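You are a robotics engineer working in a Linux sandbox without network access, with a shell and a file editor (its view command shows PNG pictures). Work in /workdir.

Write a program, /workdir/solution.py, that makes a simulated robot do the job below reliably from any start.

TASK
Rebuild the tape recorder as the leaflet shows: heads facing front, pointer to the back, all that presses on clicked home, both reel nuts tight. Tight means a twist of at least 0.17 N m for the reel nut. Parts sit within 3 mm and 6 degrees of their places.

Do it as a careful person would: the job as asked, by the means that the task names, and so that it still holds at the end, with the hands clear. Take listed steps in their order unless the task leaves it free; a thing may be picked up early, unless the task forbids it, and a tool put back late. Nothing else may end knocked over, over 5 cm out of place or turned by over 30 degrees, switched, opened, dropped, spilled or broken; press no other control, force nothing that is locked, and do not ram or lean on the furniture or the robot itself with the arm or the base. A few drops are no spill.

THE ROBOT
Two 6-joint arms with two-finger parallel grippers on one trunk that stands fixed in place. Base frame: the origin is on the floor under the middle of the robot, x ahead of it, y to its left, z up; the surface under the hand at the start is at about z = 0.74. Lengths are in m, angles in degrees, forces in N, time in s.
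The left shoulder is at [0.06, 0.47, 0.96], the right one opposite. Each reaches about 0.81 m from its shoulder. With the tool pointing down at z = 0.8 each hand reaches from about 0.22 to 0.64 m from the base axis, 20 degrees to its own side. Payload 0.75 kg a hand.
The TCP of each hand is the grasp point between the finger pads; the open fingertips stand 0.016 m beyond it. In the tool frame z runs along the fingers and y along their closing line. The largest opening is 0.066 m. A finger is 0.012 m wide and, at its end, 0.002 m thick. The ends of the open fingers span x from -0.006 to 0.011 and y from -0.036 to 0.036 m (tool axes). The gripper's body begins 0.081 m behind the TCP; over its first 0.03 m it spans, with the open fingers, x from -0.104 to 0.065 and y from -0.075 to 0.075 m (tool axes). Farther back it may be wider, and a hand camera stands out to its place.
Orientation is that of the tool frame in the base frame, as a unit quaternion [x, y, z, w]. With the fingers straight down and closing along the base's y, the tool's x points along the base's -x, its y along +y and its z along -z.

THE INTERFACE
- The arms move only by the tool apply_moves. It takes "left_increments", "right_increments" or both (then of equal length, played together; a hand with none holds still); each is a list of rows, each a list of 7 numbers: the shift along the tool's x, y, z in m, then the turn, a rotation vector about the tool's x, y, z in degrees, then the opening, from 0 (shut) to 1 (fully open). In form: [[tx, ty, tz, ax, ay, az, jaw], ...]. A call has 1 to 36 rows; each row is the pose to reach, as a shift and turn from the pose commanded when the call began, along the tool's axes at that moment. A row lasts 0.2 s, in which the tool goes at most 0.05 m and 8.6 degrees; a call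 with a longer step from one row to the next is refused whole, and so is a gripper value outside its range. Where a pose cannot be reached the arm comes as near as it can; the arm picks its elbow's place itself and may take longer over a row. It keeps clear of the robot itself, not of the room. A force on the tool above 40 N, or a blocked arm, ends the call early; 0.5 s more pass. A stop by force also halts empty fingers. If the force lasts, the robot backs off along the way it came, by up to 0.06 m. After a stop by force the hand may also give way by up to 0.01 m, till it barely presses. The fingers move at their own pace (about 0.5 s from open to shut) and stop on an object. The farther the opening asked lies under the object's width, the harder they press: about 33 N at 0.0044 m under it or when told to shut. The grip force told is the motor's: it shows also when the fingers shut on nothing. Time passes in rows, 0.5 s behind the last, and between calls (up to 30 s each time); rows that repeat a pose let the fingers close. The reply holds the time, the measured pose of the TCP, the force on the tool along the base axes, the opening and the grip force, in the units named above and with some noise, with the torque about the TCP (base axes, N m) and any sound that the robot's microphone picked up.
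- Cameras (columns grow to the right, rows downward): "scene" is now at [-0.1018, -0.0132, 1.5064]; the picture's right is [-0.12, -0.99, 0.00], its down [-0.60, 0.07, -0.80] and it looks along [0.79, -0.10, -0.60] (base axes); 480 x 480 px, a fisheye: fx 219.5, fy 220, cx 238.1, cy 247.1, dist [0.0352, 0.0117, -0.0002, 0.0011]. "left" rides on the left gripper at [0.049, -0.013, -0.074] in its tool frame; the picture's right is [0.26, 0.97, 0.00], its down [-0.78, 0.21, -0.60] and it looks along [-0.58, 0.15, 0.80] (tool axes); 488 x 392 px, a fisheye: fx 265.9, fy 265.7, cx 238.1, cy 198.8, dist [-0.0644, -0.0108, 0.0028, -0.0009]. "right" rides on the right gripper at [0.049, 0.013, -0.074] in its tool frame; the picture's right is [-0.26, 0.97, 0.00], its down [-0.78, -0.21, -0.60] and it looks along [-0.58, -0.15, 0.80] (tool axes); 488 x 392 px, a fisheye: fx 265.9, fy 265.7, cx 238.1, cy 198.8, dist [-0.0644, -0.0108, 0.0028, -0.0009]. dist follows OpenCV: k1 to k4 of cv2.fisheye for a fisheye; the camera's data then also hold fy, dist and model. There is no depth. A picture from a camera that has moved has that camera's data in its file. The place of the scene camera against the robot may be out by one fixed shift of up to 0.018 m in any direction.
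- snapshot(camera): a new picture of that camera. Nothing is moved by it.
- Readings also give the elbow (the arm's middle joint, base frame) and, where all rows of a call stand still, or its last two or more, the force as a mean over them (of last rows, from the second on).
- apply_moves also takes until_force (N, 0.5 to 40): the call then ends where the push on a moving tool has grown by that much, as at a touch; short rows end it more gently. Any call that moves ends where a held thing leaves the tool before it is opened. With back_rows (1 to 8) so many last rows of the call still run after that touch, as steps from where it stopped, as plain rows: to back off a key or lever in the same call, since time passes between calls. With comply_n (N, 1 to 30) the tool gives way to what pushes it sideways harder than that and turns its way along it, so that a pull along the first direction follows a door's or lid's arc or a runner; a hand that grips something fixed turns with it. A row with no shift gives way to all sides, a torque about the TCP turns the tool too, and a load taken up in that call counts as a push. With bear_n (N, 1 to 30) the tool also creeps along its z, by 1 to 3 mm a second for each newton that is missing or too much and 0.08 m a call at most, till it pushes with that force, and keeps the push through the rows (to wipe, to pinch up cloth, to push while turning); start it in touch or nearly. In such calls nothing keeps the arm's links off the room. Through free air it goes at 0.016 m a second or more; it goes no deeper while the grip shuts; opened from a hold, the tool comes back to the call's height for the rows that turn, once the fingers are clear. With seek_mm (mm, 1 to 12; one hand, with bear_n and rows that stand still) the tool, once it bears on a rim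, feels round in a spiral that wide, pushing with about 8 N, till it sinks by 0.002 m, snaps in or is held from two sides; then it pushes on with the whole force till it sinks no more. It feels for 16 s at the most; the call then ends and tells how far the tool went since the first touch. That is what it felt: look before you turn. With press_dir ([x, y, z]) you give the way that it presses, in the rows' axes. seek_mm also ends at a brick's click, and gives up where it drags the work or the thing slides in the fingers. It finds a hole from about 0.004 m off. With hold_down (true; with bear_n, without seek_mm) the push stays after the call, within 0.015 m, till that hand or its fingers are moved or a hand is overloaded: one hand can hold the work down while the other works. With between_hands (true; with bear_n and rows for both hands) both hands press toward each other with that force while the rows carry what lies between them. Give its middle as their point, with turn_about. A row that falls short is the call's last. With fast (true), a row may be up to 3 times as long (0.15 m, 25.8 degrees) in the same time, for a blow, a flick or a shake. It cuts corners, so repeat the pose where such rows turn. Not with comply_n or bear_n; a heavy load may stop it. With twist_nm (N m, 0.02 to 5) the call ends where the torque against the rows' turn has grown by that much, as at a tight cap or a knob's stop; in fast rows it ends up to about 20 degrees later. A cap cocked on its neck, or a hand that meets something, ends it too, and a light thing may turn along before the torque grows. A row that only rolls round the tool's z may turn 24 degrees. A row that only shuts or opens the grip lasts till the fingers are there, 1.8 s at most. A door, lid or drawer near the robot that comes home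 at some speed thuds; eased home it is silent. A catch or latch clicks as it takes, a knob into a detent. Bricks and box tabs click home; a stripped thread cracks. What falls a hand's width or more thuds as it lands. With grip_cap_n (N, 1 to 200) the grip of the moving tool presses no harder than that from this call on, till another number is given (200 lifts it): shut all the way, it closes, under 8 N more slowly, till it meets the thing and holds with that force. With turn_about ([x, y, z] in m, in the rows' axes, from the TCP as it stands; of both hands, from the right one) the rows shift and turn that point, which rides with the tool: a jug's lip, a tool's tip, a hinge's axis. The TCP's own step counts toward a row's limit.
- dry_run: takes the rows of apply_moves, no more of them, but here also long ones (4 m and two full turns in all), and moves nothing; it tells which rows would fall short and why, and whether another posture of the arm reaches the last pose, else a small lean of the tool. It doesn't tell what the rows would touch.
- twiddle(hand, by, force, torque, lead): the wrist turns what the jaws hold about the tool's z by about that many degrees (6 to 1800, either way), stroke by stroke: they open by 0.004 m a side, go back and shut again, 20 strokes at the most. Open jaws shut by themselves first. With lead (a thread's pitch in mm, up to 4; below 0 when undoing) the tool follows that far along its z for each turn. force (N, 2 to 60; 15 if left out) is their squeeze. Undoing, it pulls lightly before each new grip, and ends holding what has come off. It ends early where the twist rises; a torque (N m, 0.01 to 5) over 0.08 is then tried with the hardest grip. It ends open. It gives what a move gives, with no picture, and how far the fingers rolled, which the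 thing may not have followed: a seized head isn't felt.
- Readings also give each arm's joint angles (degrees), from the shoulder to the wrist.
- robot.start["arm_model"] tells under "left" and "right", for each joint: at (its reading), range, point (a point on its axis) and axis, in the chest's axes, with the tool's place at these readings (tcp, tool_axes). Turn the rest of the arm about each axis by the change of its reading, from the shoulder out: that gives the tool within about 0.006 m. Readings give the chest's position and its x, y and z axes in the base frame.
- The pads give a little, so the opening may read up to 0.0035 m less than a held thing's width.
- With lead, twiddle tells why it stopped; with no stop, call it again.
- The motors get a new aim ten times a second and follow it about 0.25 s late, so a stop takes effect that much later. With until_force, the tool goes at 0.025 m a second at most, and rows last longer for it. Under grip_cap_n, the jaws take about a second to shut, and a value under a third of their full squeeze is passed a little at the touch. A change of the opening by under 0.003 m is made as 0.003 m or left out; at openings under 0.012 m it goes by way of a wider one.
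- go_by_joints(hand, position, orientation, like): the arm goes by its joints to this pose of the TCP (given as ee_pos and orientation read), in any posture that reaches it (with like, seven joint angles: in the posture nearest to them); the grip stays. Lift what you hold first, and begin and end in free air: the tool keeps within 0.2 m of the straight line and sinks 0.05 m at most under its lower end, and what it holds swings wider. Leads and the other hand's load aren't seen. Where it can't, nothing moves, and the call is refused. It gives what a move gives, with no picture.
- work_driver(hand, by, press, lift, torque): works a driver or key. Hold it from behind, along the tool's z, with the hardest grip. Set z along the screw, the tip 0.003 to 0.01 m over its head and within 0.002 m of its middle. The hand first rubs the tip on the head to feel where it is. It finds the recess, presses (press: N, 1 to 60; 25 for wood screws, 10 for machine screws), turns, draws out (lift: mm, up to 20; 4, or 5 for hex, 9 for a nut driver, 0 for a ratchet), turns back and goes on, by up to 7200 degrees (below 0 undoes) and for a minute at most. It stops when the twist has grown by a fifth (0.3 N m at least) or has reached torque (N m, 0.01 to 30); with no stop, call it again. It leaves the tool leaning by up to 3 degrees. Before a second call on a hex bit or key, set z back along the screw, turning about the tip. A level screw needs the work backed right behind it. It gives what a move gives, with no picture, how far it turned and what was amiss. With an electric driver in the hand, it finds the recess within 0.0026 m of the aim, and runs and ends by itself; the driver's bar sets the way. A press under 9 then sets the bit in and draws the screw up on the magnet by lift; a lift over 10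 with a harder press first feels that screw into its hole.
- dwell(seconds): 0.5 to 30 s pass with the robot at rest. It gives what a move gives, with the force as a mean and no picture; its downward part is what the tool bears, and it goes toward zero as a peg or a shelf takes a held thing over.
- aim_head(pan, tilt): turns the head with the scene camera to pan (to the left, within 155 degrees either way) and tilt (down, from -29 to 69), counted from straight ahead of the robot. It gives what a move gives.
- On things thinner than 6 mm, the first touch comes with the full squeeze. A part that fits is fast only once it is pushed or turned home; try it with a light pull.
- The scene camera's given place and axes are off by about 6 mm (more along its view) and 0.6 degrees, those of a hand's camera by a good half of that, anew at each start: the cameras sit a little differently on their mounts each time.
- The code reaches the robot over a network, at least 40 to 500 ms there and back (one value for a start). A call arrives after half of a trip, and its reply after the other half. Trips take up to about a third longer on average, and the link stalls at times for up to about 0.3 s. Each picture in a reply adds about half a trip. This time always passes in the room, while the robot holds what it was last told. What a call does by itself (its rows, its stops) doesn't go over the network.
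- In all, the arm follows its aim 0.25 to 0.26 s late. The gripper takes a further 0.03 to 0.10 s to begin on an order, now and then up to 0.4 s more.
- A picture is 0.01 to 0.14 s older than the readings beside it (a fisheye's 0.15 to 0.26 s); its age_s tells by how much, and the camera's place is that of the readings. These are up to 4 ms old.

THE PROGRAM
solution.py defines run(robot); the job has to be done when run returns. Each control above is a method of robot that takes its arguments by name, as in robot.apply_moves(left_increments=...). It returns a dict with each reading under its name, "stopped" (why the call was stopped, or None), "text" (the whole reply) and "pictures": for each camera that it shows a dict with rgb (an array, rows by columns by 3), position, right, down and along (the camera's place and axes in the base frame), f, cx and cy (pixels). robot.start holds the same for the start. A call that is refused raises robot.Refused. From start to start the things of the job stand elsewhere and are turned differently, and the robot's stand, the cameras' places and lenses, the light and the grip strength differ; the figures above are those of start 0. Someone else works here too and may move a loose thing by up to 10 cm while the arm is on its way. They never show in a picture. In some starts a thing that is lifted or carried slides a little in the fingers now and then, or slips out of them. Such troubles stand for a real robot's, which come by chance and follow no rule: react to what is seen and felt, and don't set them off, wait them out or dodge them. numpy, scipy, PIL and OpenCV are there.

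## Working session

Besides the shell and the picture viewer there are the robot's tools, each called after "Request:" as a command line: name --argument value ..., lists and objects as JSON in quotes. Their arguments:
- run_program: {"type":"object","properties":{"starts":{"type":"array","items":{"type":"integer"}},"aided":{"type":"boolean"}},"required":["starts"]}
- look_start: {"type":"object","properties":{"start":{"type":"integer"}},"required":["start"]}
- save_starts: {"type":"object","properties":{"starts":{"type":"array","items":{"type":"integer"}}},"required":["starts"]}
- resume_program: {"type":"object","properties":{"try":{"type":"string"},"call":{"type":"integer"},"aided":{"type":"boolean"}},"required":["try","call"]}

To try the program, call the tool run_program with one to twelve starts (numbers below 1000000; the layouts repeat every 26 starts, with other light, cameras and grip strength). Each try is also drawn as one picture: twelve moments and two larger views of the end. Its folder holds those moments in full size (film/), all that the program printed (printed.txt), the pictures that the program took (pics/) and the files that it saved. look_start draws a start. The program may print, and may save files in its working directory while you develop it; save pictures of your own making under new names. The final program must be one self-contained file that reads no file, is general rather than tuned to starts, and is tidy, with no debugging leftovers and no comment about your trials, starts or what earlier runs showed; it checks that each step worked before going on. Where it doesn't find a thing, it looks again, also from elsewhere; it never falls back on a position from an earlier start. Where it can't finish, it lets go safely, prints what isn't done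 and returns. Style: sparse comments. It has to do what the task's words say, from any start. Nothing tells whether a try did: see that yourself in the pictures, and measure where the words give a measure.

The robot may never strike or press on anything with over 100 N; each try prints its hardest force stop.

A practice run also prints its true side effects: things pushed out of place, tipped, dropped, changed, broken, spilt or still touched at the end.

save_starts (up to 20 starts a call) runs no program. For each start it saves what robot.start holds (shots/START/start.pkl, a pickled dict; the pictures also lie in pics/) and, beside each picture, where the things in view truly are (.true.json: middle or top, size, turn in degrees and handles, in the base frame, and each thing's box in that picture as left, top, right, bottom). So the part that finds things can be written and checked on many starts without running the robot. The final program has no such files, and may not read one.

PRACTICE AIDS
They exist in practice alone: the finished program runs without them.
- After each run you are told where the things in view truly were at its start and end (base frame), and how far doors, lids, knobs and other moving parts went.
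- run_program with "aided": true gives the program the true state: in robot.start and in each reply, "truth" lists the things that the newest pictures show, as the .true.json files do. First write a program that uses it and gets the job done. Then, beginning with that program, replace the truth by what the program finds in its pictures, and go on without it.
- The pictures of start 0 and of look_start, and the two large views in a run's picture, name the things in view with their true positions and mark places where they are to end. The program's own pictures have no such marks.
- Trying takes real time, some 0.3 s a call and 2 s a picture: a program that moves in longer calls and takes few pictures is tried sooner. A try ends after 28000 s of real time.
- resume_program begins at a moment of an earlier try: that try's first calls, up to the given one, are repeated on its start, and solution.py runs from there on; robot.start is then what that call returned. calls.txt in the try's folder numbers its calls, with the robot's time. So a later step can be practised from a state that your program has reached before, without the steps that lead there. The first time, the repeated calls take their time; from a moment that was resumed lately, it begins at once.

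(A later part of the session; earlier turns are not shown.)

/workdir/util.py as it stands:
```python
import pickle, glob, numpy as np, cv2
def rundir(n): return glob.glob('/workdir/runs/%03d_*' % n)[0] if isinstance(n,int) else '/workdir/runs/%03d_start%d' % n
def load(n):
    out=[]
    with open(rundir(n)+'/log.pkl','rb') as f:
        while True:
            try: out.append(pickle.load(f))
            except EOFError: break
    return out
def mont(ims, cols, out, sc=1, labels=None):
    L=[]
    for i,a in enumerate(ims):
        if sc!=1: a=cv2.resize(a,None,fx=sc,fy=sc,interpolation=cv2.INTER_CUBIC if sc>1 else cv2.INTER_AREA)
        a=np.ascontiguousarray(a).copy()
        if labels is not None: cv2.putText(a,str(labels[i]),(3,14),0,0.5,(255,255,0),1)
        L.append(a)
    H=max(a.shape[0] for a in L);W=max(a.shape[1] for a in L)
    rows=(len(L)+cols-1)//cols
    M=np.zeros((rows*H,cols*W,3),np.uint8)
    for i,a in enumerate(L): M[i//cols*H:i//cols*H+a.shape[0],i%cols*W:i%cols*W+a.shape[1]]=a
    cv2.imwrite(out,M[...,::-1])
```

```bash
cd /workdir && grep -vE "travel miss|look [lr] sup" runs/010_start2/out.txt | cut -c1-190 | sed -n '1,120p'
```

```text
      found 14563 lead 1.00 red reel at [ 65.3 318.5  14.9] yaw -20 tilt 0 TRUE off [ 1.2 -0.5 -1.2] yaw -20 tilt 0
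      found 23653 lead 1.00 silver reel at [  65.3 -317.9   14.9] yaw 20 tilt 0 TRUE off [ 1.2 -0.1 -1.2] yaw 20 tilt 0
      found 1627 lead 0.20 red head at [-54.5 252.6  14.9] yaw 0 tilt 0 TRUE off [  55.  -252.6   36.8] yaw 0 tilt 0
      found 1244 lead 0.37 black head at [-54.8 290.7  16.1] yaw 0 tilt 1 TRUE off [ 0.3 -0.7 -1.4] yaw 0 tilt 0
      found 1232 lead 0.21 blue head at [-54.7 328.3  16.6] yaw 1 tilt 1
      found 29915 lead 1.00 cover at [-150.7  122.     7.6] yaw -3 tilt 0 TRUE off [-1.8 -0.  -0.9] yaw 177 tilt 0
      found 10692 lead 1.00 platform at [127.1 211.1   6.2] yaw 3 tilt 0 TRUE off [-0.6  0.9 -0.5] yaw 4 tilt 0
      found 12086 lead 1.00 platform at [ 178.9 -173.9   -5.4] yaw -2 tilt 0 TRUE off [0.6 0.9 0.1] yaw -133 tilt 0
      found 2984 lead 0.28 nut at [-127.7 -277.3    7. ] yaw -5 tilt 0 TRUE off [-0.8  0.3 -0.3] yaw -4 tilt 0
      found 2001 lead 0.44 pinch roller at [-205.2 -211.9    4.2] yaw -5 tilt 38 TRUE off [-2.3 -0.1 -1.5] yaw -172 tilt 40
      found 2737 lead 0.28 knob at [-214.9  243.5   -0.5] yaw -178 tilt 90 TRUE off [-1.6 -0.5  0.2] yaw -9 tilt 86
      found 2098 lead 0.31 guide roller at [-150.4 -333.4    6.9] yaw 0 tilt 0 TRUE off [-1.1  0.4 -0.2] yaw 27 tilt 0
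      found 1711 lead 0.34 guide roller at [-152.4 -149.9    6.9] yaw -0 tilt 0 TRUE off [-1.1 -0.1 -0.2] yaw 179 tilt 0
      found 2848 lead 0.29 nut at [-125.2 -209.     7. ] yaw -4 tilt 0 TRUE off [-1.3 -0.  -0.3] yaw -173 tilt 0
      found 1611 lead 0.14 cap at [ -33.7 -355.5    5. ] yaw 1 tilt 0 TRUE off [-0.8 -1.5 -0.3] yaw 115 tilt 0
      found 1138 lead 0.24 cap at [-206.5   -3.1   -6.6] yaw -0 tilt 0 TRUE off [-2.   0.1  2.3] yaw 171 tilt 86
      found 1362 lead 0.20 cap at [-221.3 -146.2   -6.6] yaw -2 tilt 0 TRUE off [-2.2 -0.8  0.3] yaw 167 tilt 0
loose 17
===== black head
      found 1699 lead 0.24 black head at [-54.5 291.   14.4] yaw -0 tilt 2 TRUE off [ 0.  -1.   0.3] yaw 0 tilt 0
   plan black head cost 0.2 left SEAT w 18 [-55 291  21] hd -90 lean +2 -> [-52  38  88] hd -90 lean +4 
      sighted 0.90 [ 0.1  0.1 -0.2 -0.2  0.   0.6] black head at [-54.4 291.1  14.2] yaw 0 tilt 2 TRUE off [-0.1 -1.1  0.5] yaw 0 tilt 0
46 t114 l at the grasp [-1.2  0.4 -0.8] F [ 1. -1.  3.] open 29.0 
47 t116 l shut F [ 1. -1.  4.] open 17.3 
      refit 0.51 [ 1.  -0.   0.2  0.1 -0.7  0.2] / 0.39 [ 0.9 -0.   0.5  0.5 -1.1  0.7]
      refit 0.73 [-0.1  0.   0.1 -0.   0.4  0.1] / 0.60 [-0.2  0.1  0.3 -0.1  0.7  0.2]
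      over black head at [-52.7  33.1 102. ] yaw -0 tilt 0 TRUE off [0.2 0.9 0.7] yaw -1 tilt 2
56 t135 l peck black head aim [0. 0.] landed [ 1.7 -0.2 -0.8] F [ 7. -8.  9.] open 17.3 
57 t138 l peck black head aim [0. 0.] landed [-1.2 -1.5 -0.6] F [-3.  4.  4.] open 17.3 
58 t141 l peck black head aim [0. 0.] landed [ 0.5  0.8 -0.6] F [-2.  4.  6.] open 17.3 
59 t144 l peck black head aim [-0.2 -0.2] landed [-1.3 -1.6 -0.8] F [-8.  9.  5.] open 17.3 
60 t147 l peck black head aim [-0.2 -0.2] landed [ 0.6  0.7 -0.8] F [ 0. -0.  8.] open 17.3 
61 t150 l peck black head aim [-0.2 -0.2] landed [ 0.2  0.6 -0.8] F [ 6. -5.  7.] open 17.3 
62 t152 l peck black head aim [-0.2 -0.4] landed [-1.3  0.1 -2.9] F [-13.  13.   3.] open 17.2 
63 t155 l down [-1.4  0.2  6. ] F [ 12. -12.   3.] open 17.2 
64 t156 l push 8 [-0.2  0.2  1.1] F [ 3. -3. 15.] open 17.2 | heard: snap
66 t159 l let go F [-2.  1. -2.] open 24.2 
      sighted 0.83 [-0.4 -0.2  0.1  0.3  0.2  0.4] black head at [-52.3  37.7  82.1] yaw 0 tilt 0 TRUE off [0.8 0.3 0.6] yaw 0 tilt 0
70 t165 l MOUNTED black head clicked True F [-2.  2. -5.] open 65.5 
===== red head
      found 1805 lead 0.33 red head at [-54.6 252.9  14.4] yaw -0 tilt 1 TRUE off [ 0.1 -0.9  0.3] yaw 0 tilt 0
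   plan red head cost 0.5 left SEAT w 18 [-55 253  21] hd 89 lean -14 -> [-52   8  88] hd 90 lean -14 
      sighted 0.77 [-0.1 -0.1 -0.  -0.  -0.  -0.7] red head at [-54.6 252.9  14.4] yaw -1 tilt 1 TRUE off [ 0.1 -0.9  0.3] yaw 0 tilt 0
81 t197 l at the grasp [ 0.4 -1.1 -0.1] F [0. 0. 3.] open 29.5 
82 t199 l shut F [2. 0. 3.] open 17.2 
      refit 0.69 [-1.2  0.2 -0.3  0.3  1.3  0.3] / 0.60 [-1.2  0.2 -0.1  1.1  2.2  0.5]
      refit 0.72 [ 0.   0.  -0.2  0.   0.3  0.1] / 0.61 [ 0.2 -0.1 -0.6  0.2  0.3  0.2]
      over red head at [-52.6   5.6 106.1] yaw -0 tilt 0 TRUE off [ 0.1 -0.6  0.6] yaw 0 tilt 1
89 t214 l peck red head aim [0. 0.] landed [ 0.7  1.  -0.2] F [ 3. -3. 10.] open 17.2 
90 t216 l peck red head aim [ 0.  -0.2] landed [ 2.1 -1.7  0.1] F [ 5. -4. 10.] open 17.2 
91 t219 l peck red head aim [ 0.  -0.2] landed [ 0.4  0.2 -1.9] F [ 2. -1.  7.] open 17.2 
92 t222 l peck red head aim [-0.4 -0.2] landed [ 0.3  0.1 -1.6] F [-3.  3.  6.] open 17.2 
93 t225 l peck red head aim [-0.6 -0.2] landed [-1.3 -1.  -0.2] F [ 6. -4. 11.] open 17.2 
94 t228 l peck red head aim [-0.6  0. ] landed [ 0.3 -0.4 -1. ] F [2. 0. 8.] open 17.2 
95 t230 l peck red head aim [-0.8  0.2] landed [ 0.   0.1 -2.4] F [ 6. -5.  9.] open 17.2 
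96 t233 l peck red head aim [-0.8  0.4] landed [-0.1  0.2 -2.4] F [ 6. -5.  6.] open 17.2 
      refit 0.76 [-0.1  0.1 -0.2  0.2 -1.7 -0. ] / 0.68 [-0.  -0.  -0.6  1.1 -2.5  0. ]
      over red head at [-51.8   7.6 103. ] yaw -0 tilt 2 TRUE off [ 1.3 -0.6  0.7] yaw 0 tilt 4
107 t266 l seek [ 6.9 -4.2 -1.2] F [-0.  0. 10.] open 17.2 
      refit 0.77 [-0.4  0.1 -0.7  0.  -1.2  0.2] / 0.69 [ 0.3 -0.2 -2.1  0.1 -2.   0.9]
      over red head at [-53.3   8.   95. ] yaw -1 tilt 1 TRUE off [0.8 0.  0.7] yaw -1 tilt 4
116 t282 l peck red head aim [0. 0.] landed [ 0.2  0.7 -2.8] F [ 6. -4.  8.] open 17.2 
117 t285 l peck red head aim [ 0.  -0.4] landed [ 0.2  0.7 -0.7] F [-1.  1.  8.] open 17.2 
118 t288 l peck red head aim [-0.2 -0.4] landed [ 0.7 -3.  -0.6] F [ 1. -1.  8.] open 17.2 
119 t290 l peck red head aim [-0.2 -0.4] landed [ 0.7 -1.9 -0.7] F [ 3. -2.  8.] open 17.2 
120 t293 l peck red head aim [-0.2 -0.4] landed [ 0.3  0.5 -2.7] F [-5.  6.  5.] open 17.2 
121 t295 l peck red head aim [-0.4 -0.4] landed [ 0.   0.7 -1.8] F [2. 1. 6.] open 17.2 
122 t298 l peck red head aim [-0.2 -0.6] landed [ 0.   0.7 -2.5] F [-10.  11.   5.] open 17.2 
123 t301 l peck red head aim [-0.2 -0.6] landed [-0.7 -2.8 -0.7] F [ 8. -6.  9.] open 17.2 
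      refit 0.80 [ 0.1 -0.  -0.4  0.  -0.6  0.1] / 0.70 [ 0.5 -0.2 -1.3  0.2 -1.   0.6]
      over red head at [-52.    6.6 103.3] yaw 0 tilt 0 TRUE off [ 1.5 -0.6  0.4] yaw 0 tilt 2
133 t322 l seek [-0.1 -0.2 -8.2] F [ 1. -0.  9.] open 17.2 | stopped in row 3 (left hand): it sank and bears again, or is held from two sides; the commanded pose is now the measured one
134 t324 l down [ 0.1 -0.4  0.7] F [-12.  14.   5.] open 17.2 
135 t325 l push 8 [ 0.6 -0.   1.9] F [-4.  4. 13.] open 17.2 | heard: snap
137 t328 l let go F [-10.   9.  -1.] open 24.2 
      sighted 0.82 [-0.3 -1.1  0.1  0.4  0.2  0.9] red head at [-52.3   6.8  82.1] yaw 1 tilt 0 TRUE off [0.8 0.2 0.6] yaw 0 tilt 5
141 t333 l MOUNTED red head clicked True F [ 3. -3. -4.] open 66.0 
===== blue head
      found 1280 lead 0.23 blue head at [-54.2 328.8  15.2] yaw 3 tilt 2 TRUE off [-0.3 -0.8 -0.5] yaw 0 tilt 0
      found 521 lead 0.06 nut at [-10.1 568.1   0.7] yaw 98 tilt 90 TRUE off [-116.4 -777.1    6. ] yaw -173 tilt 0
   plan blue head cost 0.7 left SEAT w 18 [-54 329  21] hd 92 lean -19 -> [-52 -22  88] hd 90 lean -19 
      sighted 0.87 [ 0.2 -0.3  0.5 -0.1  0.3 -2.6] blue head at [-54.  328.7  15.8] yaw 0 tilt 2 TRUE off [-0.5 -0.7 -1.1] yaw 0 tilt 0
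149 t360 l at the grasp [ 0.7 -0.1  0.9] F [ 2. -1.  3.] open 29.0 
150 t362 l shut F [3. 0. 3.] open 17.2 
      refit 0.74 [-1.   0.3  0.1  0.4 -1.2  0.4] / 0.65 [-1.3  0.3  0.9  1.4 -1.4  0.8]
      refit 0.78 [-0.5  0.1  0.3  0.2  1.7 -0.2] / 0.67 [-0.9  0.2  1.4  0.7  2.7 -0.3]
      over blue head at [-52.  -25.4 106.6] yaw 0 tilt 2 TRUE off [ 0.5 -0.6  0.1] yaw 0 tilt 2
159 t380 l peck blue head aim [0. 0.] landed [ 0.5  0.9 -1.5] F [-3.  2.  7.] open 17.2 
160 t382 l peck blue head aim [-0.2 -0.2] landed [ 0.6  0.5 -1.1] F [ 4. -3. 10.] open 17.2 
161 t385 l peck blue head aim [-0.2 -0.4] landed [-0.1 -2.2 -0.2] F [ 8. -7. 10.] open 17.2 
162 t388 l peck blue head aim [-0.4 -0.2] landed [ 0.2  0.9 -2. ] F [-9. 10.  4.] open 17.2 
163 t391 l peck blue head aim [-0.2 -0.4] landed [ 0.4  0.2 -2.3] F [ 9. -7.  8.] open 17.3 
164 t393 l peck blue head aim [-0.4 -0.4] landed [ 0.5 -0.1 -0.3] F [ 3. -1.  9.] open 17.3 
165 t396 l peck blue head aim [-0.6 -0.4] landed [ 0.2 -2.3 -0.2] F [ 9. -7. 10.] open 17.3 
166 t399 l peck blue head aim [-0.6 -0.4] landed [ 0.2  0.2 -3.6] F [ 8. -8.  7.] open 17.3 
167 t401 l down [ 0.3 -0.   5.4] F [-13.  12.   3.] open 17.3 
168 t402 l push 8 [0.1 0.3 2.1] F [ 0. -1. 15.] open 17.3 | heard: snap
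170 t405 l let go F [ 5. -6. -0.] open 24.2 
      sighted 0.55 [-1.  -0.1 -0.2  0.5  0.4  0.1] blue head at [-53.  -22.1  81.8] yaw 0 tilt 1 TRUE off [ 1.5 -0.9  0.9] yaw 0 tilt 2
174 t410 l MOUNTED blue head clicked True F [ 1. -1. -4.] open 66.0 
===== cover
      found 33192 lead 1.00 cover at [-153.3  122.7    7.6] yaw -3 tilt 0 TRUE off [ 0.8 -0.7 -0.9] yaw 177 tilt 0
   plan cover cost 6.3 left rest w 37 [-153  123    9] hd -93 lean +13 -> [-130  230    9] hd -30 lean -14 cramped
      sighted 0.64 [ 0.5 -0.4 -0.  -0.   0.   0. ] cover at [-152.8  122.3    7.6] yaw -3 tilt 0 TRUE off [ 0.3 -0.3 -0.9] yaw 177 tilt 0
184 t444 l at the grasp [0.1 0.5 0.5] F [-4.  2.  2.] open 44.0 
185 t445 l shut F [-0. -0.  2.] open 38.5 
      refit 0.77 [-0.8  0.2  1.4  1.6 -0.2 -0.1] / 0.62 [-0.5  0.7  2.8 -0.6 -1.7  0.2]
      refit 0.73 [ 0.2  0.1  0.  -1.2 -0.4  0.2] / 0.62 [ 0.4  0.5  1.1 -4.  -1.3  0.3]
191 t458 l set down [ 1.6 -0.4 -0.6] F [ 1. -1.  2.] open 38.5 
193 t461 l let go F [-2.  1. -1.] open 45.5 
      found 33265 lead 1.00 cover at [-128.1  228.6    7.6] yaw 60 tilt 0 TRUE off [ 0.6 -0.6 -0.9] yaw -120 tilt 0
   plan cover cost 0.4 left SEAT w 37 [-128  229    8] hd -29 lean -15 -> [-52   8  94] hd 89 lean -14 
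      sighted 0.84 [-0.2  0.2  0.   0.   0.  -0.1] cover at [-128.3  228.7    7.7] yaw 60 tilt 0 TRUE off [ 0.8 -0.7 -1. ] yaw -120 tilt 0
205 t487 l at the grasp [ 0.5 -0.2  0.7] F [ 2. -2.  3.] open 48.0 
206 t489 l shut F [ 3. -2.  5.] open 37.1 
      refit 0.83 [ 0.9 -0.  -0.   0.5  1.   0.2] / 0.71 [ 0.9 -0.1 -0.2  1.2  1.   0.4]
      refit 0.90 [ 0.2 -0.   0.2  0.5 -0.4  0.1] / 0.78 [ 0.2 -0.1  0.2  1.  -0.4  0.2]
      over cover at [-50.6   7.1 116.4] yaw -180 tilt 1 TRUE off [ 1.1 -0.1 -0.7] yaw 0 tilt 1
214 t507 l peck cover aim [0. 0.] landed [ 1.4 -0.2  0.3] F [0. 1. 6.] open 37.1 
215 t510 l peck cover aim [-0.2  0. ] landed [ 2.9 -1.4  0.9] F [-1.  2.  6.] open 37.1 
```

```bash
cd /workdir && python - <<'E'
from util import *
for st in (2,11):
    L=load((10,st)); last={}
    for n,name,kw,res in L:
        if isinstance(res,dict):
            for t in res.get('truth') or []:
                if 'head' in t['name'] and t['centre'][2]>.82 and t['centre'][2]<.85:
                    v=(tuple(t['centre']),round(t['yaw']),t['tilt'])
                    if last.get(t['name'])!=v: print(st,n,t['name'],v, res.get('heard'))
                    last[t['name']]=v
print([t for t in res.get('truth') or []][:1])
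E
```

```text
2 53 black erase head ((0.478, 0.064, 0.848), -90, 2) None
2 54 black erase head ((0.478, 0.064, 0.847), -90, 2) None
2 55 black erase head ((0.477, 0.063, 0.847), -90, 2) None
2 56 black erase head ((0.478, 0.062, 0.842), -90, 2) None
2 57 black erase head ((0.475, 0.061, 0.842), -90, 2) None
2 58 black erase head ((0.477, 0.063, 0.842), -90, 2) None
2 59 black erase head ((0.475, 0.061, 0.842), -90, 2) None
2 60 black erase head ((0.477, 0.063, 0.842), -90, 2) None
2 62 black erase head ((0.475, 0.063, 0.84), -90, 1) None
2 64 black erase head ((0.475, 0.063, 0.834), -90, 0) snap
2 65 black erase head ((0.475, 0.063, 0.834), -90, 1) None
2 66 black erase head ((0.475, 0.063, 0.834), -90, 0) None
2 88 red record head ((0.475, 0.032, 0.846), -90, 1) None
2 89 red record head ((0.475, 0.032, 0.842), -90, 1) None
2 90 red record head ((0.477, 0.03, 0.842), -90, 1) None
2 91 red record head ((0.475, 0.032, 0.841), -90, 3) None
2 93 red record head ((0.474, 0.031, 0.842), -90, 3) None
2 94 red record head ((0.475, 0.032, 0.842), -90, 4) None
2 95 red record head ((0.475, 0.032, 0.84), -89, 4) None
2 96 red record head ((0.475, 0.032, 0.84), -89, 3) None
2 102 red record head ((0.475, 0.033, 0.849), -90, 2) None
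2 103 red record head ((0.475, 0.032, 0.847), -90, 2) None
2 104 red record head ((0.477, 0.032, 0.847), -90, 2) None
2 105 red record head ((0.475, 0.031, 0.847), -90, 2) None
2 106 red record head ((0.475, 0.031, 0.845), -90, 2) None
2 107 red record head ((0.482, 0.028, 0.842), -90, 1) None
2 108 red record head ((0.481, 0.028, 0.842), -90, 2) None
2 109 red record head ((0.475, 0.032, 0.842), -90, 4) None
2 111 red record head ((0.474, 0.033, 0.847), -91, 4) None
2 113 red record head ((0.475, 0.031, 0.845), -91, 3) None
2 114 red record head ((0.476, 0.032, 0.845), -90, 3) None
2 116 red record head ((0.475, 0.032, 0.84), -90, 2) None
2 117 red record head ((0.475, 0.032, 0.842), -90, 2) None
2 118 red record head ((0.476, 0.028, 0.842), -90, 2) None
2 119 red record head ((0.476, 0.029, 0.842), -90, 2) None
2 120 red record head ((0.475, 0.032, 0.84), -90, 2) None
2 121 red record head ((0.475, 0.032, 0.841), -90, 2) None
2 123 red record head ((0.474, 0.029, 0.842), -90, 2) None
2 129 red record head ((0.475, 0.031, 0.846), -90, 2) None
2 130 red record head ((0.474, 0.031, 0.845), -90, 2) None
2 131 red record head ((0.474, 0.031, 0.846), -90, 2) None
2 132 red record head ((0.474, 0.032, 0.845), -90, 2) None
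2 133 red record head ((0.475, 0.032, 0.835), -89, 4) None
2 134 red record head ((0.475, 0.032, 0.835), -90, 5) None
2 135 red record head ((0.475, 0.032, 0.834), -90, 5) snap
2 136 red record head ((0.475, 0.032, 0.834), -90, 6) None
2 137 red record head ((0.475, 0.032, 0.834), -90, 5) None
2 156 blue play head ((0.476, 0.003, 0.845), -90, 1) None
2 157 blue play head ((0.473, 0.0, 0.846), -90, 1) None
2 158 blue play head ((0.475, 0.002, 0.847), -90, 1) None
2 159 blue play head ((0.475, 0.003, 0.84), -90, 1) None
2 160 blue play head ((0.475, 0.002, 0.841), -90, 0) None
2 161 blue play head ((0.475, -0.001, 0.842), -89, 0) None
2 162 blue play head ((0.475, 0.003, 0.84), -90, 0) None
2 163 blue play head ((0.475, 0.002, 0.84), -89, 2) None
2 164 blue play head ((0.475, 0.002, 0.842), -89, 2) None
2 165 blue play head ((0.475, 0.0, 0.842), -89, 2) None
2 166 blue play head ((0.475, 0.002, 0.839), -89, 2) None
2 168 blue play head ((0.475, 0.002, 0.834), -90, 2) snap
2 233 head cover ((0.475, 0.033, 0.847), -90, 0) None
2 234 head cover ((0.476, 0.032, 0.847), -90, 1) None
2 235 head cover ((0.476, 0.032, 0.846), -90, 1) None
2 236 head cover ((0.475, 0.033, 0.845), -90, 0) snap
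11 48 black erase head ((0.544, 0.183, 0.848), -130, 90) None
11 49 black erase head ((0.544, 0.183, 0.848), -129, 90) None
11 50 black erase head ((0.545, 0.181, 0.828), 158, 90) None
11 51 black erase head ((0.546, 0.18, 0.831), 162, 90) None
11 52 black erase head ((0.546, 0.18, 0.827), 0, 90) None
11 65 black erase head ((0.543, 0.18, 0.827), -29, 90) None
11 66 black erase head ((0.543, 0.18, 0.843), -37, 90) None
11 71 black erase head ((0.475, 0.114, 0.846), -89, 1) None
11 72 black erase head ((0.472, 0.114, 0.842), -89, 1) None
11 73 black erase head ((0.472, 0.115, 0.842), -90, 1) None
11 74 black erase head ((0.475, 0.113, 0.84), -90, 1) None
11 75 black erase head ((0.475, 0.114, 0.838), -90, 2) None
11 77 black erase head ((0.475, 0.113, 0.834), -90, 1) snap
11 78 black erase head ((0.475, 0.113, 0.834), -90, 2) None
11 79 black erase head ((0.475, 0.113, 0.834), -90, 1) None
11 123 red record head ((0.475, 0.083, 0.846), -90, 0) None
11 124 red record head ((0.476, 0.083, 0.846), -90, 0) None
11 125 red record head ((0.475, 0.083, 0.842), -90, 1) None
11 126 red record head ((0.475, 0.083, 0.842), -90, 2) None
11 127 red record head ((0.477, 0.083, 0.842), -90, 2) None
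11 128 red record head ((0.475, 0.083, 0.842), -89, 3) None
11 129 red record head ((0.478, 0.082, 0.842), -90, 2) None
11 130 red record head ((0.477, 0.081, 0.842), -90, 2) None
11 131 red record head ((0.478, 0.082, 0.842), -90, 3) None
11 132 red record head ((0.479, 0.082, 0.842), -90, 2) None
11 138 red record head ((0.477, 0.082, 0.849), -90, 1) None
11 139 red record head ((0.478, 0.082, 0.849), -90, 1) None
11 140 red record head ((0.477, 0.082, 0.848), -89, 1) None
11 141 red record head ((0.477, 0.082, 0.847), -90, 1) None
11 142 red record head ((0.476, 0.082, 0.844), -89, 1) None
11 143 red record head ((0.478, 0.082, 0.842), -92, 1) None
11 144 red record head ((0.476, 0.079, 0.842), -91, 1) None
11 145 red record head ((0.474, 0.079, 0.843), -90, 4) None
11 147 red record head ((0.475, 0.081, 0.845), -90, 3) None
11 148 red record head ((0.474, 0.081, 0.845), -90, 3) None
11 149 red record head ((0.474, 0.084, 0.846), -90, 1) None
11 150 red record head ((0.473, 0.084, 0.843), -90, 1) None
11 152 red record head ((0.475, 0.083, 0.84), -90, 1) None
11 153 red record head ((0.475, 0.084, 0.84), -90, 1) None
11 154 red record head ((0.475, 0.083, 0.841), -90, 1) None
11 155 red record head ((0.475, 0.083, 0.84), -90, 1) None
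11 156 red record head ((0.475, 0.083, 0.841), -90, 1) None
11 157 red record head ((0.475, 0.083, 0.84), -90, 1) None
11 158 red record head ((0.475, 0.084, 0.84), -90, 1) None
11 159 red record head ((0.475, 0.083, 0.84), -90, 1) None
11 161 red record head ((0.476, 0.08, 0.849), -90, 1) None
11 165 red record head ((0.476, 0.083, 0.846), -90, 1) None
11 166 red record head ((0.475, 0.083, 0.847), -90, 1) None
11 167 red record head ((0.476, 0.083, 0.848), -90, 1) None
11 168 red record head ((0.476, 0.084, 0.848), -90, 1) None
11 169 red record head ((0.477, 0.084, 0.848), -90, 1) None
11 170 red record head ((0.476, 0.084, 0.845), -90, 1) None
11 171 red record head ((0.478, 0.084, 0.842), -92, 1) None
11 172 red record head ((0.474, 0.08, 0.842), -91, 1) None
11 173 red record head ((0.473, 0.079, 0.843), -89, 3) None
11 174 red record head ((0.473, 0.079, 0.843), -90, 4) None
11 175 red record head ((0.474, 0.081, 0.849), -89, 3) None
11 177 red record head ((0.473, 0.084, 0.845), -89, 1) None
11 178 red record head ((0.475, 0.084, 0.849), -89, 1) None
11 179 red record head ((0.476, 0.085, 0.849), -89, 1) None
11 180 red record head ((0.475, 0.085, 0.842), -90, 3) None
11 181 black erase head ((0.475, 0.114, 0.834), -90, 1) None
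11 181 red record head ((0.475, 0.084, 0.84), -90, 3) None
11 182 red record head ((0.475, 0.084, 0.839), -90, 3) None
11 183 red record head ((0.475, 0.085, 0.839), -90, 5) None
11 184 red record head ((0.475, 0.084, 0.834), -90, 5) snap
11 188 red record head ((0.475, 0.084, 0.834), -90, 4) None
11 230 blue play head ((0.478, 0.053, 0.848), -90, 0) None
11 231 blue play head ((0.477, 0.053, 0.848), -90, 1) None
11 232 blue play head ((0.476, 0.053, 0.846), -90, 1) None
11 233 blue play head ((0.477, 0.055, 0.842), -90, 1) None
11 234 blue play head ((0.475, 0.054, 0.842), -91, 3) None
11 235 blue play head ((0.475, 0.054, 0.842), -91, 2) None
11 236 blue play head ((0.476, 0.053, 0.842), -91, 2) None
11 237 red record head ((0.475, 0.084, 0.834), -90, 5) None
11 237 blue play head ((0.478, 0.052, 0.842), -91, 2) None
11 238 red record head ((0.475, 0.084, 0.834), -90, 4) None
11 238 blue play head ((0.477, 0.053, 0.842), -91, 2) None
11 239 blue play head ((0.474, 0.05, 0.842), -91, 2) None
11 240 red record head ((0.475, 0.084, 0.834), -90, 5) None
11 240 blue play head ((0.475, 0.052, 0.842), -91, 2) None
11 241 red record head ((0.475, 0.084, 0.834), -90, 4) None
11 246 blue play head ((0.475, 0.053, 0.846), -91, 2) None
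11 247 blue play head ((0.476, 0.053, 0.846), -91, 2) None
11 248 red record head ((0.475, 0.084, 0.834), -89, 4) None
11 249 blue play head ((0.476, 0.052, 0.846), -91, 2) None
11 250 blue play head ((0.476, 0.053, 0.847), -91, 2) None
11 251 blue play head ((0.476, 0.053, 0.845), -91, 2) None
11 252 red record head ((0.475, 0.084, 0.834), -89, 5) None
11 252 blue play head ((0.479, 0.052, 0.842), -93, 1) None
11 253 blue play head ((0.475, 0.048, 0.842), -91, 1) None
11 254 blue play head ((0.474, 0.047, 0.843), -90, 4) None
11 255 blue play head ((0.474, 0.051, 0.843), -91, 4) None
11 258 blue play head ((0.473, 0.051, 0.843), -91, 2) None
11 259 blue play head ((0.475, 0.053, 0.843), -91, 1) None
11 260 blue play head ((0.476, 0.052, 0.847), -91, 2) None
11 261 blue play head ((0.478, 0.053, 0.842), -91, 1) None
11 262 blue play head ((0.477, 0.052, 0.842), -91, 1) None
11 264 blue play head ((0.475, 0.054, 0.843), -91, 1) None
11 265 blue play head ((0.475, 0.054, 0.841), -91, 1) None
11 266 red record head ((0.475, 0.084, 0.834), -88, 5) None
11 267 blue play head ((0.476, 0.051, 0.842), -91, 1) None
11 268 blue play head ((0.478, 0.052, 0.842), -91, 1) None
11 274 blue play head ((0.477, 0.053, 0.842), -91, 1) None
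11 275 blue play head ((0.474, 0.056, 0.847), -90, 1) None
11 276 blue play head ((0.477, 0.053, 0.847), -90, 1) None
11 277 blue play head ((0.476, 0.052, 0.846), -91, 1) None
11 278 blue play head ((0.477, 0.052, 0.847), -90, 1) None
11 279 blue play head ((0.477, 0.052, 0.845), -91, 1) None
11 280 red record head ((0.475, 0.084, 0.834), -88, 4) None
11 280 blue play head ((0.478, 0.051, 0.842), -92, 0) None
11 281 blue play head ((0.476, 0.048, 0.842), -91, 1) None
11 282 blue play head ((0.474, 0.045, 0.842), -90, 4) None
11 286 blue play head ((0.475, 0.054, 0.842), -90, 2) None
11 287 blue play head ((0.475, 0.054, 0.841), -90, 2) None
11 288 blue play head ((0.475, 0.053, 0.843), -90, 1) None
11 289 blue play head ((0.475, 0.054, 0.84), -90, 1) None
11 291 blue play head ((0.475, 0.054, 0.835), -90, 1) snap
11 319 head cover ((0.475, 0.084, 0.847), -90, 1) None
11 320 head cover ((0.475, 0.083, 0.846), -90, 0) None
11 321 head cover ((0.475, 0.083, 0.846), -90, 1) None
11 322 head cover ((0.475, 0.084, 0.845), -90, 0) snap
11 324 head cover ((0.475, 0.083, 0.845), -90, 0) None
[{'name': 'guide roller', 'centre': [0.474, -0.187, 0.758], 'size': [0.019, 0.019, 0.014], 'yaw': 129.0, 'tilt': 0, 'foot_top_z': [0.751, 0.765]}]
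```

```bash
cd /workdir && for s in 26 28 37 38; do echo "== $s"; grep -E "=====|peck|seek|down|push|let go|MOUNTED|Trying|LOST|over " runs/010_start$s/out.txt | sed -E 's/ F \[[^]]*\]//; s/ open [0-9.]+//; s/aim \[[^]]*\] //; s/^[0-9]+ t[0-9]+ //; s/peck [a-z ]+ landed/p/; s/ +/ /g; s/at \[[^]]*\] yaw [-0-9]+ //' | cut -c1-90 | tr '\n' ';' | sed 's/=====/\n/g' | cut -c1-1100; done
```

```text
== 26
 found 30343 lead 1.00 cover tilt 0 TRUE off [-1.7 -0.3 -0.9] yaw -11 tilt 0;
 pinch roller; over pinch roller tilt 1 TRUE off [1. 0.2 0.7] yaw -109 tilt 0;r p [ 0.8 0.6 -0.3] ;r p [-0.2 1. -0.4] ;r p [ 0.1 -0.7 -0.6] ;r p [-0.4 0.7 -0.5] ;r p [-0.4 -0.8 -1.5] ;r p [-0.4 0.8 -0.5] ;r p [-0.6 -0.5 -1. ] ;r p [-0.1 -0.3 -0.8] ; over pinch roller tilt 1 TRUE off [1.6 0. 0.9] yaw -109 tilt 1;r seek [ -1.4 -1.8 -23. ] | stopped in row 3 (right hand): it sank and bears again, or is ;r down [-1.6 -2. -1.2] ;r let go ;r MOUNTED pinch roller clicked False ;
 guide roller; over guide roller tilt 1 TRUE off [ 0. -0.1 -0.2] yaw -153 tilt 0;l p [ 1.4 -0. -0.8] ;l p [ 0.9 -0.6 -0.3] ;l p [ 0.3 0. -6.2] ;l down [0.5 0.2 0.3] ;l let go ;l MOUNTED guide roller clicked False ;
 guide roller; over guide roller tilt 0 TRUE off [ 0.5 0.3 -0.3] yaw 129 tilt 0;r p [0.9 2.1 0.9] ;r p [ 0. -0.6 -0.5] ;r p [-0.3 -1.6 -8.2] ;r down [-0.3 -1.4 0.1] ;r let go ;r MOUNTED guide roller clicked False ;
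 cap; over cap tilt 0 TRUE off [0.1 0.8 1. ] yaw 63 tilt 0;l p [ 0.3 0.7 -5.1] ;l down [0.6 0.6 0.8] ;l push 8 [ 0.1 -0.1 1.3] | heard: snap;l let go ;l MOUNTED cap clicked True ;
 cap; over cap tilt 1 TRUE off [0.1 0.1 0.7] yaw -88 tilt 1;r p [ 0.1 -1. -5.2] ;r down [ 0.4 -0.7 0.5] ;r push 8 [0. 0. 1.7] | heard: snap;r let go ;Trying again: the cap is not on its seat.; over cap tilt 0 TRUE off [0.5 0.8 2.8] yaw 127 tilt 2;r p [1.6 1.7 1.8] ;r p [0.7 0.5 1.7] ;r p [-0.4 -0.4 1.8] ;r p [0.6 0.6 1.8] ;r p [-1.2 1. 1.9] ;r p [-0.7 1.6 1.8] ;r p [-0.1 0.7 1.6] ;r p [0.4 0.4 1.6] ; over cap tilt 0 TRUE off [ 1.3 -0. 2.8] yaw 128 tilt 2;r seek [4.4 5.8 1.5] ; over cap tilt 1 TRUE off [0.2 0.5 2.9] yaw 128 tilt 5;r p [0.8 1.1 1.8] ;r p [ 0.8 -0.1 1.9] ;r p [-0.3 -0.2 1.9] ;r p [0.1 0.8 1.9] ;r p [-1.2 -0.3 1.8] ;r p [-0.2 0. 1.9] ;r p [-0.6 -0.1 1.9] ;r p [ 0.3 -0.5 1.7] ; over cap tilt 1 TRUE off [0.8 0.3 2.9] yaw 128 tilt 5;r seek [3. 4.5 1.5] ; over cap tilt 1 TRUE off [0.7 0.9 2.9] yaw 128 tilt 5;r p [1.2 3.2 1.8] ;r p [1. 2.4 1.6] ;r p [1.2 3.3 1.6] ;r p [0.3 1.4 1.9] ;r p [0.6 0.8 2. ] ;r p [-0.5 -0.2 1.8] ;r p [-0.1 -0.8 1.9] ;r p [0.9 0.5 1.8] ;Trying again: the cap does not go onto its post.;r set down [-0.7 -0.9 -1.8] ;r let go ; over cap tilt 18 TRUE off [
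 cap; found 617 lead 0.16 cover tilt 0 TRUE off [-445.5 -205.7 10.7] yaw -11 tilt 0;LOST the cap cannot be made out;
 knob;Trying again: the fingers did not get round the knob.;Trying again: the fingers did not get round the knob.;l set down [ 3.4 -3.1 -0. ] ;l let go ;l set down [ 3.4 -0.7 1.9] ;l let go ;l set down [ 1.1 -13.5 57.8] ;l let go ;Trying again: the knob is not where it was.;Trying again: the knob is not where it was.;Trying again: the knob is not where it was.;Trying again: the knob is not where it was.;Trying again: the knob is not where it was.;Trying again: the knob is not where it was.;Trying again: the knob is not where it was.;Trying again: the knob is not where it was.;Trying again: the knob is not where it was.;LOST the knob could not be fitted;
== 28
 found 32279 lead 1.00 cover tilt 0 TRUE off [-1.8 0.1 -0.9] yaw 177 tilt 0;
 pinch roller;Trying again: the fingers did not get round the pinch roller.; over pinch roller tilt 1 TRUE off [ 0.1 -0.2 -0.3] yaw -17 tilt 2;r p [-0.4 -0.7 -0.6] ;r p [ 1.1 -0.6 -0. ] ;r p [-0.4 -0.4 -0.7] ;r p [-0.2 1.7 -0.3] ;r p [-0.3 0.7 -0.9] ;r p [ 2.4 -1.4 0.1] ;r p [ 1.4 -0.1 0.1] ;r p [ 0.2 0.3 -0.6] ; over pinch roller tilt 0 TRUE off [ 0.4 -0.2 0.3] yaw -17 tilt 2;r seek [ -1.9 -0.2 -13.3] | stopped in row 3 (right hand): it sank and bears again, or is ;r down [-2.2 -0.2 2.5] ;r push 6 [-0. 0.2 1.3] ;r let go ;r MOUNTED pinch roller clicked False ;
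 guide roller; over guide roller tilt 0 TRUE off [0.2 0.2 0.7] yaw 85 tilt 1;r p [ 0.6 0.7 -1.8] ;r p [ 0.7 0.6 -1.5] ;r p [ 0.6 0.8 -5.5] ;r down [0.2 1.3 0. ] ;r let go ;r MOUNTED guide roller clicked False ;
 guide roller;Trying again: the guide roller is not where it was.; over guide roller tilt 1 TRUE off [ 0.5 0.3 -1.1] yaw -137 tilt 1;l p [0.5 0.7 0.2] ;l p [ 0.7 -0.6 0.5] ;l p [ 0.4 0. -0.2] ;l p [ 0.3 0.1 -0.2] ;l p [-0.2 -2.3 1.6] ;l p [-0.3 0.8 -2.6] ;l p [-1.6 -1.4 1.6] ;l p [-0.2 -2. 1.3] ; over guide roller tilt 0 TRUE off [ 0.2 0.1 -1.2] yaw -137 tilt 1;l seek [ 2.9 -1. -5.1] | stopped in row 3 (left hand): it sank and bears again, or is held;l down [ 4.6 -1.7 15.1] ;l push 6 [ 1.9 -0.4 16. ] ;l let go ;l MOUNTED guide roller clicked False ;
 cap; over cap tilt 1 TRUE off [0.5 0.1 1.3] yaw 174 tilt 88;l p [ 0.7 -3.4 1.1] ;l p [2.5 0.1 1.3] ;l p [ 0.7 -0.8 1.3] ;l p [-0.2 -1.6 1. ] ;l p [0.8 0.6 1.5] ;l p [-0.3 -1. 1.2] ;l p [-0.2 -0.9 1.1] ;l p [-0.5 0.8 1.4] ; over cap tilt 0 TRUE off [0.7 0.1 0.9] yaw 176 tilt 89;l seek [ 9.9 5.4 -6.7] | stopped in row 3 (left hand): it sank and bears again, or is held;l down [10.6 4.9 0.9] ;l push 8 [ 0.7 -0.3 2.7] ;l push 13 [1.1 0.2 2.5] ;l push 18 [ 2.1 0.8 -0.5] ;l let go ;Trying again: the cap is not on its seat.; over cap tilt 11 TRUE off [ 1.4 -1.7 -1.8] yaw 37 tilt 0;r p [-0.4 -0.1 -3.5] ;r down [-0.1 0.2 3.5] ;r push 8 [0.3 0.7 3.2] | heard: snap;r let go ;r MOUNTED cap clicked True ;
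 cap; over cap tilt 0 TRUE off [ 1.8 0.6 -0.7] yaw 154 tilt 0;r p [-0.8 1.1 -2.9] ;r down [-0.7 1.2 3. ] ;r push 8 [ 0.6 -0.2 3.3] | heard: snap;r let go ;r MOUNTED cap clicked True ;
 cap; found 2780 lead 1.71 cover tilt 0 TRUE off [-118.9 155.3 -68.9] yaw 177 tilt 0;Trying again: the cap is not where it was.;Trying again: the cap is not where it was.;Trying again: the cap is not where it was.;Trying again: the cap is not where it was.;Trying again: the cap is not where it was.; over cap tilt 3 TRUE off [ 18.4 6.4 -49. ] yaw 158 tilt 0;l p [ 1.1 -0.9 -5.9] ;l down [ 1.1 -1.3 -3.2] ;l push 8 [-0.8 2. -5.2] ;l push 13 [ -0. 5.2 -11.9] ;l push 18 [ -0.3 5.2 -13.7] ;l let go ;l push 6 [-0.9 -0.6 -0.6] ;l push 14 [-0.9 -0.5 -0.6] ;l push 20 [-1. -0.4 -0.6] ;l push 25 [-0.8 -0.4 -0.5] ;Trying again: the cap is not on its seat.; found 710 lead 3.17 cover tilt 0 TRUE off [-143. 121.5 -68.9] yaw 177 tilt 0;Trying again: the cap is not where it was.;Trying again: the cap is not where it was.;Trying again: the cap is not where it was.;Trying again: the fingers did not get round the cap.;Trying again: the cap is not where it was.;Trying again: the cap is not where it was.; found 2211 lead 1.21 cover tilt 0 TRUE off [-105.9 126.5 -68.9] yaw 177 tilt 0;Trying again: the cap is
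 knob;l set down [-0.9 -0.2 0.3] ;l let go ;l set down [ 0.5 -0.4 1. ] ;l let go ; over knob tilt 1 TRUE off [ 0.8 -0.6 0.6] yaw 0 tilt 1;l p [ 0.2 0.3 -1.3] ;l p [ 0. 0.4 -1.4] ;l p [ 0.3 -0.9 -0.3] ;l p [ 0.8 -1. 0.2] ;l p [-0.4 -0.5 -0.9] ;l p [-0.8 0.3 -5.4] ;l down [-0.4 0.2 0.6] ;l push 8 [ 0.6 -0. 2.3] ;l push 13 [0.7 0.2 1.3] | heard: snap;l let go ;l MOUNTED knob clicked True ;
== 37
 found 24550 lead 1.00 cover tilt 0 TRUE off [-1.1 1.4 -0.9] yaw -3 tilt 0;
 pinch roller; over pinch roller tilt 0 TRUE off [-1.2 0.5 -0.2] yaw 36 tilt 1;r p [ 1.8 0.6 -0.7] ;r p [ 1.5 0. -0.5] ;r p [-0. 0.1 0.7] ;r p [-0.6 -0.4 0.8] ;r p [-0.3 0.5 0.9] ;r p [-0.6 0.1 0.9] ;r p [0. 0.1 0.9] ;r p [-0.2 0. 0.9] ; over pinch roller tilt 0 TRUE off [-1.2 -0.1 0.4] yaw 36 tilt 1;r seek [ 2.3 0. -21.4] | stopped in row 3 (right hand): it sank and bears again, or is hel;r down [2. 0.5 0. ] ;r let go ;r MOUNTED pinch roller clicked False ;
 guide roller; over guide roller tilt 0 TRUE off [ 0.7 -0.1 -0.1] yaw 20 tilt 1;r p [0.6 0.9 0.3] ;r p [-0.2 0.2 0.5] ;r p [ 0.1 -2.4 -4.7] ;r down [ 0.6 -2.3 -0.3] ;r let go ;r MOUNTED guide roller clicked False ;
 guide roller;r set down [0.6 1.7 0.1] ;r let go ; over guide roller tilt 1 TRUE off [ 0.7 -0.2 -0.3] yaw -180 tilt 0;l p [-0.5 0.1 -4.7] ;l down [-0.2 0.3 0.6] ;l let go ;l MOUNTED guide roller clicked False ;
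 cap; over cap tilt 1 TRUE off [0.5 0.1 0.5] yaw 61 tilt 1;r p [-0.4 1.7 0. ] ;r p [-0.9 0.8 -0.3] ;r p [ 0.3 -2.2 -6. ] ;r down [ 0.7 -2. 0.7] ;r push 8 [0.9 0.3 1.9] | heard: snap;r let go ;r MOUNTED cap clicked True ;
 cap; over cap tilt 0 TRUE off [0.5 0.5 0.5] yaw -171 tilt 1;r p [ 0.5 -1.9 -6.2] ;r down [ 0.7 -1.9 0.8] ;r push 8 [ 0.3 -0.4 1.9] | heard: snap;r let go ;r MOUNTED cap clicked True ;
 cap;r set down [-1.3 -0.2 -0.5] ;r let go ; over cap tilt 0 TRUE off [0.5 0.4 1.3] yaw -29 tilt 0;l p [ 0.2 -0.2 -1.1] ;l p [-0.7 0.1 -4.3] ;l down [-0.9 0.5 1.2] ;l push 8 [0.1 0.2 1.6] | heard: snap;l let go ;l MOUNTED cap clicked True ;
 knob; over knob tilt 6 TRUE off [0.2 0.9 2.6] yaw 5 tilt 2;l p [ 0.4 0.4 -2. ] ;l p [ 0.2 0.1 -2. ] ;l p [-0.1 0.2 -2.2] ;l p [ 0. -0.6 -1.4] ;l p [ 0.3 -0.6 -1.5] ;l p [-0.2 0.6 -2.6] ;l p [-1.8 -1.2 -0.5] ;l p [-0.4 0.9 -5.1] ;l down [-0.6 0.6 1.5] ;l push 8 [-0.2 -0.5 -0.6] | heard: snap;l let go ;l MOUNTED knob clicked True ;
== 38
 found 25811 lead 1.00 cover tilt 0 TRUE off [-1.1 -0.2 -0.9] yaw 67 tilt 0;
 pinch roller; over pinch roller tilt 0 TRUE off [1. 0.1 0.4] yaw -61 tilt 2;r p [-0.6 0.4 -5. ] ;r down [-0.9 0. -0.1] ;r let go ;r MOUNTED pinch roller clicked False ;
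 guide roller; over guide roller tilt 1 TRUE off [-0.2 0.1 0.1] yaw 40 tilt 1;r p [ 1.2 -0.6 -5.9] ;r down [ 1.3 -0.6 -0.1] ;r let go ;r MOUNTED guide roller clicked False ;
 guide roller; over guide roller tilt 0 TRUE off [ 0.6 0.1 -0. ] yaw -177 tilt 1;l p [ 1.2 -0.6 -4.9] ;l down [ 2. -0.7 0.5] ;l let go ;l MOUNTED guide roller clicked False ;
 cap; over cap tilt 0 TRUE off [ 0.7 -0.4 0.6] yaw 24 tilt 0;r p [ 0.7 -0.1 -6.3] ;r down [1.4 0.4 0.8] ;r push 8 [ 0.6 -0.1 2. ] | heard: snap;r let go ;r MOUNTED cap clicked True ;
 cap; over cap tilt 0 TRUE off [0.7 0.1 2.9] yaw -144 tilt 1;r p [-0.4 -0.1 -5.9] ;r down [-0.5 -0.6 -0.6] ;r push 8 [ 0. -0.5 0.9] | heard: snap;r let go ;r MOUNTED cap clicked True ;
 cap;r set down [-0.2 -0.8 4.9] ;r let go ; over cap tilt 1 TRUE off [0.2 0.1 1.1] yaw 6 tilt 2;r p [ 0.7 1.5 -0.9] ;r p [0.1 0.1 0.6] ;r p [ 0.3 -0.5 0.6] ;r p [-1. -1.7 0.4] ;r p [ 0.2 -0.1 0.5] ;r p [-0.8 0.4 0.4] ;r p [ 1.4 0.9 -0.1] ;r p [-0.5 -0.9 0.4] ; over cap tilt 1 TRUE off [0.2 0.1 0.7] yaw 6 tilt 3;r seek [ 2.3 3.2 -6.6] ;r down [2.6 3.5 0.5] | heard: snap;r let go ;r MOUNTED cap clicked True ;
 knob; over knob tilt 2 TRUE off [0.1 0.7 3.8] yaw -2 tilt 5;l p [ 1. -1.2 -3.4] ;l down [ 1.7 -3. 4.4] ;l push 8 [-0.3 -2. 0.6] ;l push 13 [-0.3 -2.1 0.6] ;l push 18 [-0.4 -1.9 0.4] ;l let go ;l push 6 [-0.2 -1.2 1.4] ;l push 14 [-0.1 -0.9 0.7] | heard: snap;l MOUNTED knob clicked True ;
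```

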